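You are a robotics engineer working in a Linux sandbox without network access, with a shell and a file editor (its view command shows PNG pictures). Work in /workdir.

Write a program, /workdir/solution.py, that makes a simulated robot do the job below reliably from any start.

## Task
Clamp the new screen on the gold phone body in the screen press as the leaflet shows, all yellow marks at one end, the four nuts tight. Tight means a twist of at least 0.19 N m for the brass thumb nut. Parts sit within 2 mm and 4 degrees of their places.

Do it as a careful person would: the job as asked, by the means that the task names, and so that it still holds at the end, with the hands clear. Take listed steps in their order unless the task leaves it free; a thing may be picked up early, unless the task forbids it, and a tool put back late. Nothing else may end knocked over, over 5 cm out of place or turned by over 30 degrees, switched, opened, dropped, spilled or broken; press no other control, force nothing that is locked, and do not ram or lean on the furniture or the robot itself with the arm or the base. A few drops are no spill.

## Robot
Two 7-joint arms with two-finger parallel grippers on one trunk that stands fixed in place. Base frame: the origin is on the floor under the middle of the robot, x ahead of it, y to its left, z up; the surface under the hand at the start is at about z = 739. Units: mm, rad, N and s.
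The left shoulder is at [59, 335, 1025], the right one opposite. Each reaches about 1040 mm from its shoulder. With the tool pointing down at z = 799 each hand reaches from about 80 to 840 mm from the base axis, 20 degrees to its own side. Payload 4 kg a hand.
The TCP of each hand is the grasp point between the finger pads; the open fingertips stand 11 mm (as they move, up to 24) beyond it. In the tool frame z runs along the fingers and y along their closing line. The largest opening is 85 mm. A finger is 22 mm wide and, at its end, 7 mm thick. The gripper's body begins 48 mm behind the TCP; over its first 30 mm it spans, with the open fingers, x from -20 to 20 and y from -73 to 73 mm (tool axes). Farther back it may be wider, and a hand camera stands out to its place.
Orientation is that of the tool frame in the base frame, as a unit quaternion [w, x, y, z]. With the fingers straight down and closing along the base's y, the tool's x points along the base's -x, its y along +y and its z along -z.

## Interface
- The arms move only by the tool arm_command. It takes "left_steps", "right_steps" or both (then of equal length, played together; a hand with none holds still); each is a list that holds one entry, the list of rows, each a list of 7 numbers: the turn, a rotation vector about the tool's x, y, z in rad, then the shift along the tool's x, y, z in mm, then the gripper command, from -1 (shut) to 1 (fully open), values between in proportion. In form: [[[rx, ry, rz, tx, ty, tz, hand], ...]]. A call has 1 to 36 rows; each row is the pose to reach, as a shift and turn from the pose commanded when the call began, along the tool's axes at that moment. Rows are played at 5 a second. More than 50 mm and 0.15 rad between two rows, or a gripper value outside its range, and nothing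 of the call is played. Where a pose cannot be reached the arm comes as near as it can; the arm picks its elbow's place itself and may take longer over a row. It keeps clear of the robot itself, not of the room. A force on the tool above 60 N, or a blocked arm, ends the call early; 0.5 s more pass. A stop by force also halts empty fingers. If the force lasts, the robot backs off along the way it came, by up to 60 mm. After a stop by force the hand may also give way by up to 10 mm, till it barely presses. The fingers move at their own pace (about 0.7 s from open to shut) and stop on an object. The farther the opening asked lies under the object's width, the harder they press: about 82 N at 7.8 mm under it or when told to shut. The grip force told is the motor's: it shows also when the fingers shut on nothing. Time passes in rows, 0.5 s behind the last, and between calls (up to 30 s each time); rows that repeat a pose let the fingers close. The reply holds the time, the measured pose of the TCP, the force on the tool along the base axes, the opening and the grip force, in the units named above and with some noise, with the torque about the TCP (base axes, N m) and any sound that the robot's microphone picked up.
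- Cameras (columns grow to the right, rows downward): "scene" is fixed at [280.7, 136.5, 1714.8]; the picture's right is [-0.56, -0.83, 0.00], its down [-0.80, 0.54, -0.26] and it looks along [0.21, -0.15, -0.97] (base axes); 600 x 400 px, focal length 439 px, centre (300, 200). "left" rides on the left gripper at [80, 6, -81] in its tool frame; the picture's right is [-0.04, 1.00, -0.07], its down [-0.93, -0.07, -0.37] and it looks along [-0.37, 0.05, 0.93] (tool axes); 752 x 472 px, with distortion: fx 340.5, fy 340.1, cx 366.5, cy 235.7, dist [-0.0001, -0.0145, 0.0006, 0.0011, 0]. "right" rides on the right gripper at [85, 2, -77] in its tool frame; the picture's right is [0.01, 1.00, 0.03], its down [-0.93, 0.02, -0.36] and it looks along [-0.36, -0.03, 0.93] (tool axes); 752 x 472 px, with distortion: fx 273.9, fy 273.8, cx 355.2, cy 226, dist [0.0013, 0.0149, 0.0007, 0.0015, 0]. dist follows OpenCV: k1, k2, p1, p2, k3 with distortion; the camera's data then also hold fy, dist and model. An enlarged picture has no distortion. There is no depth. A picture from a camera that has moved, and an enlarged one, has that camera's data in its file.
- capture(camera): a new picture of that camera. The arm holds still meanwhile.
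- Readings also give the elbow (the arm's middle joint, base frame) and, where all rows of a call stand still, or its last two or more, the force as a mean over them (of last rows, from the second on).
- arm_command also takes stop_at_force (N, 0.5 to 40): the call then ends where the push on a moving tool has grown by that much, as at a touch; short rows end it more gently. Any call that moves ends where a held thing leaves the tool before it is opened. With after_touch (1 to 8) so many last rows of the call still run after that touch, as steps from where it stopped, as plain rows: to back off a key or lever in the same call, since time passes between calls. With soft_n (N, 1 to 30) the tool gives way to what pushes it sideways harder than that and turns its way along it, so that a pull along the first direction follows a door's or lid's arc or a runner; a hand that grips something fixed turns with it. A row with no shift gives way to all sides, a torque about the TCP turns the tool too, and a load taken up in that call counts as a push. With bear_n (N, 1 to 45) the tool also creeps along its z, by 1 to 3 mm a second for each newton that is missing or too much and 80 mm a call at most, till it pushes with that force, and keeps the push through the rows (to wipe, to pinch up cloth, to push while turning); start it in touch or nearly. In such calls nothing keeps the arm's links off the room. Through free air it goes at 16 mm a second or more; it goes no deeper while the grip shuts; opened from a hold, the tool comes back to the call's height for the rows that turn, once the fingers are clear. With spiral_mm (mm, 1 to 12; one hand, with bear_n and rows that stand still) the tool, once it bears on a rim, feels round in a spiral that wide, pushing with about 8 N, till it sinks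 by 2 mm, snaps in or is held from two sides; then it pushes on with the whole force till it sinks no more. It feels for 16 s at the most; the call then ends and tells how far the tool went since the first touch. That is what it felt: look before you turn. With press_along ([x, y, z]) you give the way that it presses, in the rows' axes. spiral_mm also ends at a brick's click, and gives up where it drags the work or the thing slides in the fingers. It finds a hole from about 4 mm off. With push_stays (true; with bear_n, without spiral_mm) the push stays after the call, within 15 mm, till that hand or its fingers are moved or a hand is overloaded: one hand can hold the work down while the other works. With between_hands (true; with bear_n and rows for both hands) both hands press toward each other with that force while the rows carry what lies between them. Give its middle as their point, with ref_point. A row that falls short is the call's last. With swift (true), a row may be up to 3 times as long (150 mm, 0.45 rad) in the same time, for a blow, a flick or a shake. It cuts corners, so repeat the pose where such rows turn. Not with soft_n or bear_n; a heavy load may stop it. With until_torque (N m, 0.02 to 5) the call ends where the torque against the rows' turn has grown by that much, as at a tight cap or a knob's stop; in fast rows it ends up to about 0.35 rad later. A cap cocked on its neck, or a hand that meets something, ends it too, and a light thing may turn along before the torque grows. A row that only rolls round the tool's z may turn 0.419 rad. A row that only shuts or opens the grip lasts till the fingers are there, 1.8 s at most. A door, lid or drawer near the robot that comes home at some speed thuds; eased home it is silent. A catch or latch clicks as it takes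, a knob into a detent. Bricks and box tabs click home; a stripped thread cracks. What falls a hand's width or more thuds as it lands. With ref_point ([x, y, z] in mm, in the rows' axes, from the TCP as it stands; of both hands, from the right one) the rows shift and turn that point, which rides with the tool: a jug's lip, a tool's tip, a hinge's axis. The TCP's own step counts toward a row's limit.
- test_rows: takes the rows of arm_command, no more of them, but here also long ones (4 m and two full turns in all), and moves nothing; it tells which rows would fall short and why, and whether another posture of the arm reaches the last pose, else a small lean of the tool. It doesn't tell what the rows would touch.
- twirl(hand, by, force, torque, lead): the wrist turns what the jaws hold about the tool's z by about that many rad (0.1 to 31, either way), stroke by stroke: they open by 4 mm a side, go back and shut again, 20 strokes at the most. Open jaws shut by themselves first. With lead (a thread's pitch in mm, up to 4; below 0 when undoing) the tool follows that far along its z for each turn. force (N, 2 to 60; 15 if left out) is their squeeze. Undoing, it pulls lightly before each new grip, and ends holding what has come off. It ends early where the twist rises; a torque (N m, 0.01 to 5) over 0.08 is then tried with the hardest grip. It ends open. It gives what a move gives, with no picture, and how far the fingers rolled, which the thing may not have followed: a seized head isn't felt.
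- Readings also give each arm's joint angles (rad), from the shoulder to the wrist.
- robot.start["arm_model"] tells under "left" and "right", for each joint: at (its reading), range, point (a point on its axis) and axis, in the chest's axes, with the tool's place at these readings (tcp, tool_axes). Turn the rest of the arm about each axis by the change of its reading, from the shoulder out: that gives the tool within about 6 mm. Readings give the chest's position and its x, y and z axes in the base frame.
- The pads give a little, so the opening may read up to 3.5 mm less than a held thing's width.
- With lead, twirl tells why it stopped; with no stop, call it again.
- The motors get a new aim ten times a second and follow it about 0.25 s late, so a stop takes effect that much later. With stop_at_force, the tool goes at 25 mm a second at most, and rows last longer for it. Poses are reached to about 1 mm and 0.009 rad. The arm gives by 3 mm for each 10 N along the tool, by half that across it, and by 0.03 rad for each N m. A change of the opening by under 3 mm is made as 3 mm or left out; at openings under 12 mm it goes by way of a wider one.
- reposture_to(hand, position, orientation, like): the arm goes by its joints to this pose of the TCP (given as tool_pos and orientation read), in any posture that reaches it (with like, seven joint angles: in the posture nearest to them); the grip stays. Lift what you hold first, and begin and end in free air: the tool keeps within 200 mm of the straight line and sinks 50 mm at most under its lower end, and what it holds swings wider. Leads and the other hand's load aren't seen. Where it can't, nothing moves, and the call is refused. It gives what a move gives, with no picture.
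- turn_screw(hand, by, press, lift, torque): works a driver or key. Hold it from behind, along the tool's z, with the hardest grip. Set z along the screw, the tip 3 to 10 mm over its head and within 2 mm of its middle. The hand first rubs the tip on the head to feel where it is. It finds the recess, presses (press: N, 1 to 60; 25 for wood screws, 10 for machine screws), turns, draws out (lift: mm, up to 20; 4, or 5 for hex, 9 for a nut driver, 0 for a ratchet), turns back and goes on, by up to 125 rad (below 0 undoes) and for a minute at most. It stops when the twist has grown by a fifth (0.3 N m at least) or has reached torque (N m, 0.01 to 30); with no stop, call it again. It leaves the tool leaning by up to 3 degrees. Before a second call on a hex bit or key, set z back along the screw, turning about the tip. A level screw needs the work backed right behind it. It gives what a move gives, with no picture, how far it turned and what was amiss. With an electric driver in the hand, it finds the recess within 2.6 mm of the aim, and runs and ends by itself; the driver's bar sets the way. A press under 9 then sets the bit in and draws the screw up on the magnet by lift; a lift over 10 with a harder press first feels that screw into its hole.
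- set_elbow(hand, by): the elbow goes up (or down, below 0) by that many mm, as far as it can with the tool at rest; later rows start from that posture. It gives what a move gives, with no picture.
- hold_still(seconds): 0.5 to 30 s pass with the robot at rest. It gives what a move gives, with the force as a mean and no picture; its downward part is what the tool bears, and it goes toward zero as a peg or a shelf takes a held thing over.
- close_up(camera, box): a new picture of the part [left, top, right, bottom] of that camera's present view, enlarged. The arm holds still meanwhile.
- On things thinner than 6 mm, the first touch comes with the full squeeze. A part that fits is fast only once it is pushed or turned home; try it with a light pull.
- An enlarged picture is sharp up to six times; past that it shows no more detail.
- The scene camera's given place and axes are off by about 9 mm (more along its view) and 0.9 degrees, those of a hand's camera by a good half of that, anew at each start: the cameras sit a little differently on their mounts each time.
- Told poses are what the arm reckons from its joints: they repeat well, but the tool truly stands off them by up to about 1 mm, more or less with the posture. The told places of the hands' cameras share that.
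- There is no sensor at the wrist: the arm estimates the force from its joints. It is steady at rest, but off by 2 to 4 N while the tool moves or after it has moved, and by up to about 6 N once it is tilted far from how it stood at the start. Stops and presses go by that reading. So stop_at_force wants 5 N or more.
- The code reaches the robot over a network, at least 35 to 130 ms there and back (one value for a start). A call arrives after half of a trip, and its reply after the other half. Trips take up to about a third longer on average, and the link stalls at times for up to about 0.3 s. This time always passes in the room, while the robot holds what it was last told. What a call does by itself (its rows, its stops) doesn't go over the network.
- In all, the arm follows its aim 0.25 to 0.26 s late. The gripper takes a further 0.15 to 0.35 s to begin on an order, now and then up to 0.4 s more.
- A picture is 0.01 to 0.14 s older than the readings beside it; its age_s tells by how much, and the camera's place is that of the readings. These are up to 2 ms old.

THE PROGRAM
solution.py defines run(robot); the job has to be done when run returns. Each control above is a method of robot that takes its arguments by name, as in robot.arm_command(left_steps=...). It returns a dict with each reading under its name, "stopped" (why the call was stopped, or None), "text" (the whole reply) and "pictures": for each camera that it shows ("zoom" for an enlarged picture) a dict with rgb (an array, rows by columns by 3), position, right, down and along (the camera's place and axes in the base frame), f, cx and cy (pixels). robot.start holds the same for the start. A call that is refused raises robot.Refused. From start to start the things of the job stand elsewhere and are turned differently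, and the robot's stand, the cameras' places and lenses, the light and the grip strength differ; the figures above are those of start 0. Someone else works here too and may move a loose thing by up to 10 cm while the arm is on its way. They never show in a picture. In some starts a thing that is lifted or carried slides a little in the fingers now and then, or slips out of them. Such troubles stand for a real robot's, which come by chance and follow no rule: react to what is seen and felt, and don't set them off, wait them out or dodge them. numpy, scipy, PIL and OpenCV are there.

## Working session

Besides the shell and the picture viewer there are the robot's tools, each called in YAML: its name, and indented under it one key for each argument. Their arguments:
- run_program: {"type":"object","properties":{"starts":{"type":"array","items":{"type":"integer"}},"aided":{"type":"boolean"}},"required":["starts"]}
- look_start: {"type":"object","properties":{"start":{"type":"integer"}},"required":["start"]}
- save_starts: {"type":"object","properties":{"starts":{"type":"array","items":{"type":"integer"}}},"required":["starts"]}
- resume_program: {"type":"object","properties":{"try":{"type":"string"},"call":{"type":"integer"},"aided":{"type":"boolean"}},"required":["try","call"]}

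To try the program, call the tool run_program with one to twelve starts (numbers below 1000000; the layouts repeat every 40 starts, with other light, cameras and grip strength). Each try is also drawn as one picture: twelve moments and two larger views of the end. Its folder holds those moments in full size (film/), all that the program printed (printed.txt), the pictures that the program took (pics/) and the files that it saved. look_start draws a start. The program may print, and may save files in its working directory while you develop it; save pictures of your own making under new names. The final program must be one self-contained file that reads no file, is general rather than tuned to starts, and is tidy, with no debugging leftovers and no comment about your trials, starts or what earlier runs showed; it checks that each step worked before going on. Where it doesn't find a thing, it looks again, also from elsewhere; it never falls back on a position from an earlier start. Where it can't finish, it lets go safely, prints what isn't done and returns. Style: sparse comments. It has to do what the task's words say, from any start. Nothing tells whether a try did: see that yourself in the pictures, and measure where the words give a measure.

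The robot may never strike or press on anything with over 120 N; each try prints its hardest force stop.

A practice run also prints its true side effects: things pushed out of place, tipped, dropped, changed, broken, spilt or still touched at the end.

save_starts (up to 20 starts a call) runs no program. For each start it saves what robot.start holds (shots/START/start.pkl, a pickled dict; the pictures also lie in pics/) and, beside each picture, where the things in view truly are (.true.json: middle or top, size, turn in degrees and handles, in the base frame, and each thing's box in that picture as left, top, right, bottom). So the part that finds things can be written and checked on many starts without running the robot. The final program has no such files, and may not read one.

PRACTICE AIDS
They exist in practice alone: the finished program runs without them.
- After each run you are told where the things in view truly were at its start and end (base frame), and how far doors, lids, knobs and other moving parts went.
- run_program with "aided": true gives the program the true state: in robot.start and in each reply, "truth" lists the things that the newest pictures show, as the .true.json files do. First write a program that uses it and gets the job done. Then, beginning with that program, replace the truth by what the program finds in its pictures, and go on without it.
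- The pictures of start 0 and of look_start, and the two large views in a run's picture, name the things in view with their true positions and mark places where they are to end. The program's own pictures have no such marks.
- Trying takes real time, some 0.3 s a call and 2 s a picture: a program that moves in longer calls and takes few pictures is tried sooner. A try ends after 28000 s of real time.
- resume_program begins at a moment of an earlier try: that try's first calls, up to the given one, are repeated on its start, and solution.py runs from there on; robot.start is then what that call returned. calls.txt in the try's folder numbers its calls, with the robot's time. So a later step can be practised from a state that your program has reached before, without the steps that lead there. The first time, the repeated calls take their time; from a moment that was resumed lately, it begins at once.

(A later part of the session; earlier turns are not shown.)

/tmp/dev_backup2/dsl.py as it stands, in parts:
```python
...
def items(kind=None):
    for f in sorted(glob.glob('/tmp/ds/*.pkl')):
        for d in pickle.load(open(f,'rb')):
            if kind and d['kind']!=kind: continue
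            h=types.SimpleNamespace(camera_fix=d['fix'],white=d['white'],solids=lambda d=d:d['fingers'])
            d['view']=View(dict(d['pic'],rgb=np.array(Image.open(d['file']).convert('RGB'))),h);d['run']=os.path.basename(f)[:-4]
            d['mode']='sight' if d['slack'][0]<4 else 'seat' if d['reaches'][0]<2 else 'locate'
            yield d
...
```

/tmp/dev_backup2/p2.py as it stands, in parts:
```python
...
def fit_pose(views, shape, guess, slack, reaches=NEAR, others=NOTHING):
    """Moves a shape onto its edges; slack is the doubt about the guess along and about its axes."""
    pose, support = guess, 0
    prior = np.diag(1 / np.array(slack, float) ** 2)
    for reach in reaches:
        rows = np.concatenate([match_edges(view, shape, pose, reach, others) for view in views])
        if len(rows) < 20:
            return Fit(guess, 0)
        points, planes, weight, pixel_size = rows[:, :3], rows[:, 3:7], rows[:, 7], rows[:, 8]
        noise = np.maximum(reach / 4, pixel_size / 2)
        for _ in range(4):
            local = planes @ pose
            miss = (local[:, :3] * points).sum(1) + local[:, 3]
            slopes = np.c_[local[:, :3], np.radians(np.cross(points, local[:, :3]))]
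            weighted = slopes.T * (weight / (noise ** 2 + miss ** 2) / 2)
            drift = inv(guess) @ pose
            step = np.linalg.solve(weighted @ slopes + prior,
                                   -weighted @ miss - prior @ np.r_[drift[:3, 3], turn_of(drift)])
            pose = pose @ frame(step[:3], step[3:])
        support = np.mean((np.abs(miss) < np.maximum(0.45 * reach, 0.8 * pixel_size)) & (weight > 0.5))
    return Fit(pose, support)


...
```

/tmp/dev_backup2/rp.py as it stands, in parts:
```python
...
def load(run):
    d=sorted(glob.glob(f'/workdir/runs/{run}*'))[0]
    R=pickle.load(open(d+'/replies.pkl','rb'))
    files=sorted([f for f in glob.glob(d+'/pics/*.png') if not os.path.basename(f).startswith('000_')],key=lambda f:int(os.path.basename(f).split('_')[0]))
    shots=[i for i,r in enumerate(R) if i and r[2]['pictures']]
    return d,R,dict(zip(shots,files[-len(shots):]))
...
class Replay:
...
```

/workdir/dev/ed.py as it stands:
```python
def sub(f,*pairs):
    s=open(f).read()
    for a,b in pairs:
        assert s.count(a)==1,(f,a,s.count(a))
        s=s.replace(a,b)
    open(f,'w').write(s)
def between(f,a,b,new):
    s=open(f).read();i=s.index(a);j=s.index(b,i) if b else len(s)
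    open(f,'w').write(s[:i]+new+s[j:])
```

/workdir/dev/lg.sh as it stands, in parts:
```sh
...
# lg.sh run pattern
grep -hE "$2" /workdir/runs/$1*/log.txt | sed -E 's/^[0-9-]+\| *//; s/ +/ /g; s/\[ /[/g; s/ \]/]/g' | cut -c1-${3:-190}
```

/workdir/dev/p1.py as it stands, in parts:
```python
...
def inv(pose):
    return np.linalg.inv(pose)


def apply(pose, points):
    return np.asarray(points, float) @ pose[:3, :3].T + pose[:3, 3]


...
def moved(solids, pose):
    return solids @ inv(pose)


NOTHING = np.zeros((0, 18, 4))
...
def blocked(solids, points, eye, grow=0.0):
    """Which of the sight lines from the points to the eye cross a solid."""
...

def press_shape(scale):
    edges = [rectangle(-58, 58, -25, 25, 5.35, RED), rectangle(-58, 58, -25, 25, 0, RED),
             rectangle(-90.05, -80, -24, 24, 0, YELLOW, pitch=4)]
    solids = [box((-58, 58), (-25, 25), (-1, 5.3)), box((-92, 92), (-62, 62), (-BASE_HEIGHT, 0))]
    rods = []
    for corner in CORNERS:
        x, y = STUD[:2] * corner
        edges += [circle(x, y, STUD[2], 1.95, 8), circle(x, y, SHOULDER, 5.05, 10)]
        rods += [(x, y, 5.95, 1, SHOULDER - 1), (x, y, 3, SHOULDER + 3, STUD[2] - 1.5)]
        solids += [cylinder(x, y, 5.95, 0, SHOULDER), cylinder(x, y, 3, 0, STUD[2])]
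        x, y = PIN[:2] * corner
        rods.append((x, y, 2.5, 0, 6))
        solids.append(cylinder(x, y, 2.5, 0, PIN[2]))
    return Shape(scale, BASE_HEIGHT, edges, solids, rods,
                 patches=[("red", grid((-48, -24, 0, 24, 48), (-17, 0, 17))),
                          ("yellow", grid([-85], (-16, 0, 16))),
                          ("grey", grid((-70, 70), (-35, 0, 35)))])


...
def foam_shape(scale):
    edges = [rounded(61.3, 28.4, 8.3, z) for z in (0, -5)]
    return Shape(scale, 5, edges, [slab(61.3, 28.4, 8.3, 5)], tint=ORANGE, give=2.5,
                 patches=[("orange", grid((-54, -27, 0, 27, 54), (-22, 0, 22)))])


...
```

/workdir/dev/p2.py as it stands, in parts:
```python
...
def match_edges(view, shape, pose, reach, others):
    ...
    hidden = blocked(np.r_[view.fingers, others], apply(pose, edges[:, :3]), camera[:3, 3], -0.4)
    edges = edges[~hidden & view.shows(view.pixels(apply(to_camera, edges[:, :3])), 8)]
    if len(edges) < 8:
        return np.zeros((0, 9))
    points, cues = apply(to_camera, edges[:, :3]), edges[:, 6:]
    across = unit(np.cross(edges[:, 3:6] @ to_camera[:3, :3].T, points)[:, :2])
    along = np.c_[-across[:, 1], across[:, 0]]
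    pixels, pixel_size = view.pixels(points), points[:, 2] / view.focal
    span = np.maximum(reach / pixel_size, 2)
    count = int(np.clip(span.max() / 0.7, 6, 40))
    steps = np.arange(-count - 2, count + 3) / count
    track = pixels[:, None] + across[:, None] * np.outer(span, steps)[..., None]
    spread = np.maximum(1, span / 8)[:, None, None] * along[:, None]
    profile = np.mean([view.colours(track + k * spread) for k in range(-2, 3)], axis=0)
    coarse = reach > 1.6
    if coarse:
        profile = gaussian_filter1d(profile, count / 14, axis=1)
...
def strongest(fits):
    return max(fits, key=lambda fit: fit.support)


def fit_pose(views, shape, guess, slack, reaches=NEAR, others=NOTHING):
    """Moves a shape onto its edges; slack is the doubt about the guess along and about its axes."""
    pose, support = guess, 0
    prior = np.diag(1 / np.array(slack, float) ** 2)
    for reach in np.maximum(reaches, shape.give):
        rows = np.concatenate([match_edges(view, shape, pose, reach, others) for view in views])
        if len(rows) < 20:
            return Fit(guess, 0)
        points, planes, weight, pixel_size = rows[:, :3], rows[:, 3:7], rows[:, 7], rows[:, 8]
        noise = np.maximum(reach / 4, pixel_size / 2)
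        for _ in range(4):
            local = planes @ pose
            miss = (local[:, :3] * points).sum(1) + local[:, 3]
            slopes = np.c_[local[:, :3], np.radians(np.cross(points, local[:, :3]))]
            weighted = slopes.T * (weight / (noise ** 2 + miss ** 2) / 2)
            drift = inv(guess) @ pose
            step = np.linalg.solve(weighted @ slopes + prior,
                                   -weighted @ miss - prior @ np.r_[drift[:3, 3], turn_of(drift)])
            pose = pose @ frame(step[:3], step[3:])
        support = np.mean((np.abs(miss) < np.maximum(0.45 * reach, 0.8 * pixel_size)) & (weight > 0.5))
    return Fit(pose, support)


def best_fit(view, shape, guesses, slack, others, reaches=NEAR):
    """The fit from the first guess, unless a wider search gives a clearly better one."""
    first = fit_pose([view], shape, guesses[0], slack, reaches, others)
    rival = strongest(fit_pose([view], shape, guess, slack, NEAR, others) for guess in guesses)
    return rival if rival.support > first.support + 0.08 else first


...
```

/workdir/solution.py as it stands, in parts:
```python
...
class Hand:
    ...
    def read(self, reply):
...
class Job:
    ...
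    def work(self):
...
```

```bash
cd /workdir && python - <<'E'
import json,numpy as np,collections
o=collections.defaultdict(list)
for s in range(20):
    T={(t['name'],tuple(t['centre'])):t for c in('scene','left','right') for t in json.load(open(f'shots/{s}/pics/000_{c}.true.json'))['things']}.values()
    P=[t for t in T if t['name']=='screen press']
    if not P: continue
    sc=P[0]['size'][0]/184
    for t in T: o[t['name']].append((t['foot_top_z'][0]-P[0]['foot_top_z'][0],sc,t['size'][0]/sc,t['size'][1]/sc))
for k,v in o.items():
    v=np.array(v);print(k,len(v),v[:,0].min().round(1),v[:,0].max().round(1),(v[:,0]/v[:,1]).min().round(1),(v[:,0]/v[:,1]).max().round(1),v[:,2:].min(0).round(1),v[:,2:].max(0).round(1))
E
```

```text
green mould end 38 0.0 1.0 0.0 1.0 [30.5 75.3] [31.4 76.6]
blue clamp bar 38 0.0 8.0 0.0 8.6 [ 19.5 117.3] [ 20.4 118.4]
gold phone body 19 7.0 8.0 6.5 8.6 [123.3  57.5] [124.8  58.5]
new white screen 19 7.0 8.0 6.5 8.6 [123.3  57.5] [124.8  58.5]
orange foam pad 19 -1.0 5.0 -0.9 5.3 [122.3  56.4] [123.7  57.4]
black pressure plate 19 7.0 8.0 6.5 8.6 [122.3  56.4] [123.7  57.4]
brass thumb nut 76 0.0 1.0 0.0 1.0 [25.5 25.5] [26.6 26.6]
blue contact plate 15 7.0 8.0 6.5 8.6 [66.  33.5] [80.5 40.8]
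screen press 19 0.0 0.0 0.0 0.0 [184.  123.3] [184.  124.8]
green radio board 14 7.0 8.0 6.5 8.6 [59.5 24.2] [72.3 29.8]
grey job board 19 -6.0 -5.0 -6.5 -4.7 [648.6 175.6] [766.7 212.9]
```

```bash
cd /workdir && python dev/rp.py 015_start10 2 163 175 169 171
```

```text
(no output)
```

View /tmp/m.png

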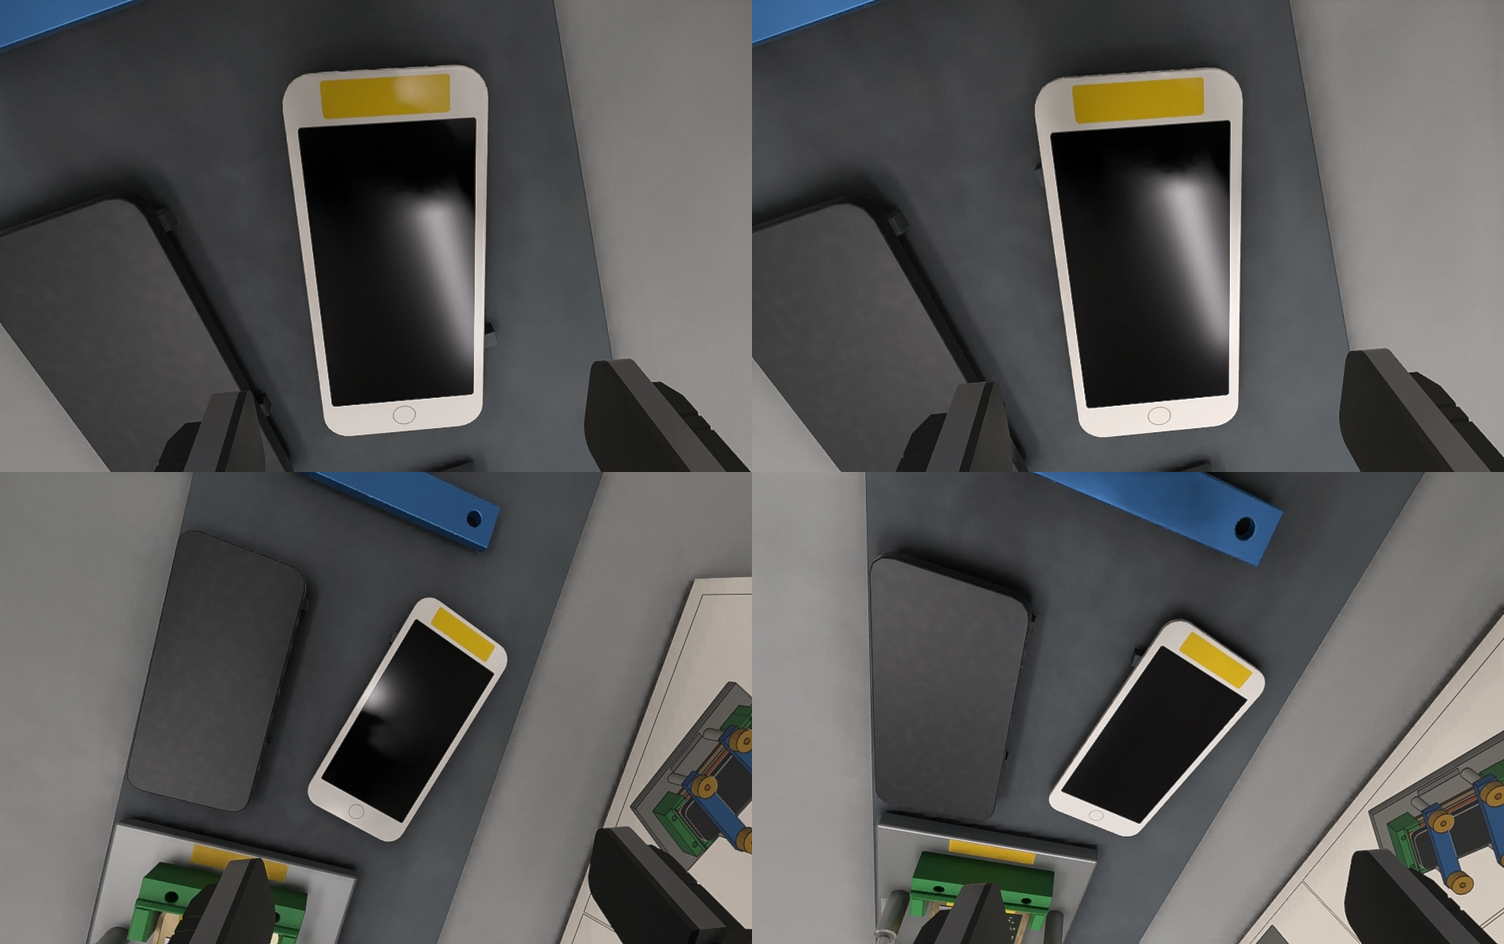

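```bash
cd /workdir && python - <<'E'
import sys;sys.path.insert(0,'dev')
from rp import *
d,R,F=load('015_start10')
for i in [0,20,30,150,160,163,164,165,166,167,169,171]:
    r=R[i];print(i,r[0],[(t['centre'],t['yaw']) for t in r[2].get('truth') or [] if 'screen' in t['name'] and 'press' not in t['name']], r[2].get('left_tool_pos'))
print(R[165][2]['text'])
E
```

```text
0 start [([684.0, 165.0, 754.0], -102.0)] [499.8, 213.4, 1052.4]
20 close_up [([684.0, 165.0, 754.0], -102.0)] None
30 capture [([684.0, 165.0, 754.0], -102.0)] None
150 arm_command [([684.0, 165.0, 754.0], -102.0)] [360.1, 352.4, 988.2]
160 close_up [([684.0, 165.0, 754.0], -102.0)] None
163 close_up [([684.0, 165.0, 754.0], -102.0)] None
164 arm_command [([684.0, 165.0, 754.0], -102.0)] [683.2, 165.3, 771.1]
165 arm_command [([687.0, 164.0, 754.0], -102.0)] [684.5, 164.9, 774.6]
166 arm_command [([690.0, 163.0, 754.0], -101.0)] [683.8, 165.4, 771.4]
167 arm_command [([690.0, 163.0, 754.0], -101.0)] [684.0, 165.4, 843.9]
169 close_up [([690.0, 163.0, 754.0], -101.0)] None
171 close_up [([690.0, 163.0, 754.0], -101.0)] None
time: 355.0
left_tool_pos: [684.5, 164.9, 774.6]
left_orientation: [0.003, 0.776, 0.631, 0.0]
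left_ft_force: [-1.5, 0.0, 3.8]
left_mean force: [-1.2, 0.06, 2.52]
left_ft_torque: [-0.04, -0.32, 0.0]
left_opening: 53.6
left_grasp_force: 1.1
left_joint angles: [0.466, 1.093, 0.522, 1.014, -0.511, 1.145, -1.346]
left_elbow: [398.0, 166.9, 1216.1]
right_tool_pos: [359.8, -387.5, 987.6]
right_orientation: [0.002, 0.866, 0.501, 0.002]
right_ft_force: [-1.1, -0.7, 1.2]
right_mean force: [-1.08, -0.6, 1.2]
right_ft_torque: [0.06, -0.06, 0.01]
right_opening: 64.4
right_grasp_force: 0.0
right_joint angles: [0.117, 0.056, 0.33, 2.007, -0.019, 1.077, 1.271]
right_elbow: [86.0, -333.0, 1445.0]
left joints allow a turn about the tool's z of: [5.061, -1.92]
chest position: [0.0, 0.2, 1024.9]
chest axes: [[1.0, 0.0, 0.0001], [0.0, 1.0, 0.0], [-0.0001, 0.0, 1.0]]
```

```bash
cd /workdir && for r in 012 013_start1 013_start3 014_start1/ 014_start17 014_start19 014_start2 015_start4 015_start10; do grep -hE 'gripped screen|down screen|sight screen|placed screen' runs/${r%/}*/log.txt 2>/dev/null | sed -E 's/^[0-9-]+\| *//; s/ +/ /g' | cut -c1-130 | head -12; echo; done 2>&1 | awk '!s[$0]++' | head -70
```

```text
84 149.8 gripped screen 60.7 60.3 [-1.1 -1.4 1.2] [-0.66 -0.46 -0.83]
88 154.6 sight screen 0.97 c1.00 [-0.89 -0.29 1.52] [-1.25 -0.41 0.24] T[-0.2 0.2 1.2] yaw -89.0/-89 tilt 1
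90 157.3 sight screen 0.98 c1.00 [-0.09 -0.48 0.14] [-0.27 -0.02 0.03] T[-0.1 -0. 1.3] yaw -89.0/-89 tilt 0
91 160.2 down screen [ 0.6 -0.71 0.89] [ 0.4 -0.7 6.2]
94 163.8 placed screen off [ 0.31 -0.14 0.64] [ 0.06 -0.21 0.27]
98 193.8 gripped screen 62.4 62.5 [0.2 1.3 1.2] [-0.05 0.29 -0.5 ]
102 199.0 sight screen 0.95 c1.00 [-0.47 0.37 -0.27] [-0.12 -0.39 -0.07] T[-0.1 0.4 -0.4] yaw 86.0/86 tilt 0
104 203.3 sight screen 0.98 c1.00 [0.12 0.29 0.58] [ 0.09 -0.01 -0.11] T[0.1 0.2 0.2] yaw 86.0/86 tilt 0
105 205.9 down screen [-0.13 0.24 1.22] [0.1 0.5 0.5]
112 222.4 gripped screen 62.4 62.5 [-0.4 0.7 3. ] [ 0.56 -0.87 0.88]
117 231.9 sight screen 0.96 c1.00 [ 0.94 -0.18 -1.5 ] [-0.15 0.32 0.11] T[-0.7 0.5 -0.5] yaw -94.0/-94 tilt 1
119 234.6 sight screen 0.94 c1.00 [-0.01 -0.17 -0.03] [-0.09 0.17 -0.03] T[-0.1 -0.3 -0.8] yaw -94.0/-94 tilt 0
120 237.6 down screen [ 0.19 -0.77 0.56] [-0.3 0.3 4.3]
123 240.8 placed screen off [ 0.3 -0.13 0.64] [ 0.29 0.09 -0.07]
96 178.7 gripped screen 54.8 50.4 [-1. 0.8 0. ] [ 0.03 -0.27 -0.35]
102 188.2 gripped screen 54.8 50.4 [-1.3 0.6 -1.1] [ 0.2 0.36 -0.32]
110 199.8 gripped screen 54.8 50.4 [-1.4 0.7 0.7] [-0.36 -0.03 -0.11]
116 208.9 gripped screen 54.8 50.4 [0.4 0.1 0.2] [-0.26 -0.26 -0.13]
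122 218.4 gripped screen 54.8 50.4 [-1.4 0.7 0.3] [ 0.1 -0.31 -0.04]
128 228.3 gripped screen 54.8 50.4 [-0.9 -0.7 -0.6] [-0.01 0. -0.13]
83 149.8 gripped screen 55.1 55.1 [-0.7 1.2 -0.1] [0.22 0.4 0.19]
87 154.5 sight screen 0.95 c1.00 [ 0.01 -0.05 -0.44] [0.87 0.6 0.41] T[ 0.9 0.1 -2. ] yaw -84.0/-83 tilt 1
89 156.9 sight screen 0.95 c1.00 [ 0.26 -0.01 -0.77] [ 0.03 -0.27 0.06] T[ 0.6 0.1 -1.4] yaw -84.0/-83 tilt 0
90 159.9 down screen [ 0.07 -0.46 3.13] [-1.6 0.7 2. ]
91 161.6 down screen [-0.03 -0.56 3.23] [-2.1 1.3 1.9]
92 163.2 down screen [-0.03 -0.56 3.23] [-1.5 1.5 2.3]
95 166.0 sight screen 0.97 c1.00 [ 0.21 0.23 -0.42] [-0.08 -0.13 -0.01] T[-0.2 -0.4 -1.7] yaw -84.0/-84 tilt 1
96 168.9 down screen [0.38 0.23 3.23] [-1.6 2. 1.2]
97 170.6 down screen [0.38 0.23 3.13] [-1.4 1.9 1.8]
98 172.5 down screen [0.08 0.13 2.83] [-1.8 1.7 1.3]
101 175.2 sight screen 0.96 c1.00 [ 0.5 0.11 -0.03] [ 0.03 -0.27 0.03] T[ 0.7 -0.2 -1.6] yaw -84.0/-84 tilt 1
102 178.3 down screen [ 0.11 -0.06 3.02] [-1.6 1.9 1.5]
89 173.9 gripped screen 61.4 61.2 [ 1.5 -1.2 -2.5] [-0.04 -0.09 -0.46]
93 179.1 sight screen 0.90 c1.00 [ 0.94 -0.11 0.71] [ 0.86 0.09 -0.23] T[ 0.3 -0.4 -0.1] yaw 83.0/83 tilt 1
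95 183.6 sight screen 0.96 c1.00 [0.1 0.52 0.11] [ 0.3 -0.19 -0.1 ] T[ 0.3 -0.8 -0.6] yaw 83.0/83 tilt 1
96 186.0 down screen [ 0.48 -0.05 2.3 ] [ 1.5 -0.4 0.5]
104 205.4 gripped screen 61.4 61.2 [ 0.2 -1. 2.4] [-0.14 -0.52 0.09]
109 214.8 sight screen 0.92 c0.00 [ 0.58 0.03 -0.63] [-0.02 -0.16 0.09] T[0.1 1.3 0.1] yaw -97.0/-96 tilt 0
111 217.7 sight screen 0.95 c0.00 [ 0.03 -0.27 -0.06] [-0.23 0.04 0.09] T[0.2 0.5 0.4] yaw -97.0/-96 tilt 0
112 220.6 down screen [0.6 0.09 0.4 ] [-0.6 -0.9 6.4]
115 223.5 placed screen off [-0.22 0.95 0.46] [0.12 0.14 0.06]
140 315.3 gripped screen 57.5 57.1 [ 0.2 -0.6 -2. ] [-1.09 0.72 -0.12]
155 349.5 gripped screen 57.5 57.1 [-0.7 1.1 -1. ] [-0.27 0.31 -0.32]
160 359.0 sight screen 0.91 c1.00 [-0.22 0.28 0.88] [-0.03 0.27 -0.21] T[ 1.1 -0.1 0.9] yaw -96.0/-97 tilt 0
162 361.5 sight screen 0.95 c1.00 [ 0.43 -0.08 -0.02] [ 0.01 -0.04 -0.03] T[1.1 0.9 1.1] yaw -96.0/-96 tilt 0
163 364.4 down screen [ 0.93 -0.26 1.06] [-1.4 0.9 5.3]
166 367.4 placed screen off [0.38 0.69 0.49] [-0.04 -0.08 0.16]
165 355.0 gripped screen 57.3 53.6 [-1.5 0. 3.8] [ 1.16 -0.02 3.26]
177 374.2 gripped screen 57.3 57.1 [-0.8 -0.5 0.8] [ 0.09 0.31 -0.22]
189 397.8 placed screen off [-88.22 18.49 0.72] [ 9.82 -25.03 -41.63]
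191 402.6 gripped screen 57.3 57.1 [-1.4 0.5 1.3] [ 0.54 -0.1 0.46]
195 408.3 sight screen 0.95 c1.00 [ 0.01 -0.22 -0.26] [-0.11 -0.31 -0.04] T[-0.5 0.3 1. ] yaw -87.0/-88 tilt 0
197 410.6 sight screen 0.97 c1.00 [-0.16 -0.08 -0.05] [ 0.09 0.2 -0.04] T[-0.4 0.1 0.8] yaw -87.0/-88 tilt 0
198 413.4 down screen [ 0.84 -0.69 0.81] [-1.7 -0.2 4.4]
201 416.5 placed screen off [0.59 0.11 0.47] [-0.21 -0.32 -0.25]
```

```bash
cd /workdir && rm -rf /tmp/dev_backup3 && cp -r dev /tmp/dev_backup3 && cat > dev/dp.py <<'E'
# dp.py run[:upto]... : caches the press_in views of these runs
import sys;sys.path.insert(0,'/workdir/dev')
from rp import *
os.makedirs('/tmp/dp',exist_ok=True)
for a in sys.argv[1:]:
    run,_,up=a.partition(':')
    r=Replay(run,int(up or 10**9));G={'__name__':'sol'}
    exec(open(r.d+'/solution.py').read(),G);G['_S']['level']=-2;G['print']=lambda *a:None
    out=[];p0=G['Bench'].press_in
    def pi(b,v):
        o=p0(b,v)
        out.append(dict(call=r.i,file=r.F[r.i],pic={k:w for k,w in list(r.R[r.i][2]['pictures'].values())[0].items() if k!='rgb'},fix=v.hand.camera_fix,white=v.hand.white,fingers=v.fingers,
            known=v.hand.press,press=b.press,old=o,scale=b.scale,truth=G['_S']['truth'],truth0=r.R[0][2].get('truth'),parts=[(p.kind,p.pose,tuple(p.seat) if p.seat else None) for p in b.parts]))
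        return o
    G['Bench'].press_in=pi
    job=G['Job'](G['_Recorder'](r))
    try: job.work()
    except Done: pass
    except G['GiveUp'] as e: print('giveup',e)
    pickle.dump(out,open(f'/tmp/dp/{run}.pkl','wb'));print(run,len(out))
E
(python dev/dp.py 013_start3 014_start1 014_start19 014_start2 014_start17 > /tmp/dp1.txt 2>&1 &); python dev/dp.py 015_start4:1150 015_start10:640; cat /tmp/dp1.txt
```

```text
Still running in the background as job /tmp/bash_jobs.1000/54bd361d110e (pid 4548).
```

```bash
cd /workdir && python - <<'E'
import sys;sys.path.insert(0,'dev')
from ed import *
sub('dev/p1.py',('''def press_shape(scale):
''','''class Assembly:
    """Shapes that move as one, each with its pose."""
    give = 0

    def __init__(self, members):
        self.members = members

    def seen_from(self, eye):
        solids, edges = [moved(shape.solids, pose) for shape, pose in self.members], []
        for index, (shape, pose) in enumerate(self.members):
            own = shape.seen_from(apply(inv(pose), eye))
            own = np.c_[apply(pose, own[:, :3]), own[:, 3:6] @ pose[:3, :3].T, own[:, 6:]]
            others = np.concatenate([NOTHING, *solids[:index], *solids[index + 1:]])
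            edges.append(own[~blocked(others, own[:, :3], eye, -0.4)])
        return np.concatenate(edges)


def press_shape(scale):
'''),("give=2.5","give=1.7"))
sub('dev/p2.py',("span = np.maximum(reach / pixel_size, 2)","span = np.maximum((reach + shape.give) / pixel_size, 2)"),
("    for reach in np.maximum(reaches, shape.give):\n","    for reach in reaches:\n"),
("        noise = np.maximum(reach / 4, pixel_size / 2)\n","        noise = np.maximum((reach + shape.give) / 4, pixel_size / 2)\n"),
("np.abs(miss) < np.maximum(0.45 * reach, 0.8 * pixel_size))","np.abs(miss) < 1.75 * noise)"),
('''    rival = strongest(''','''    if first.support > 0.92:
        return first
    rival = strongest('''))
E
cat /tmp/dp1.txt; ls /tmp/dp
```

```text
Traceback (most recent call last):
  File "/workdir/dev/dp.py", line 17, in <module>
    try: job.work()
         ~~~~~~~~^^
  File "<string>", line 1040, in work
  File "<string>", line 1078, in fill
  File "<string>", line 1210, in set_down
  File "/workdir/dev/dp.py", line 12, in pi
    out.append(dict(call=r.i,file=r.F[r.i],pic={k:w for k,w in list(r.R[r.i][2]['pictures'].values())[0].items() if k!='rgb'},fix=v.hand.camera_fix,white=v.hand.white,fingers=v.fingers,
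                                                                                                                                                          ^^^^^^^^^^^^
AttributeError: 'Hand' object has no attribute 'white'
015_start4.pkl
```

```bash
cd /workdir && sed -i "s/white=v.hand.white/white=getattr(v.hand,'white',None)/" dev/dp.py && export OMP_NUM_THREADS=1 OPENBLAS_NUM_THREADS=1 && (python dev/dp.py 013_start3 014_start1 014_start17 > /tmp/dp1.txt 2>&1 & python dev/dp.py 014_start19 014_start2 ; wait); cat /tmp/dp1.txt; ls /tmp/dp
```

```text
014_start19 25
giveup no bar was found
014_start2 15
013_start3 26
014_start1 26
giveup the screen could not be fitted
014_start17 6
013_start3.pkl
014_start1.pkl
014_start17.pkl
014_start19.pkl
014_start2.pkl
015_start10.pkl
015_start4.pkl
```

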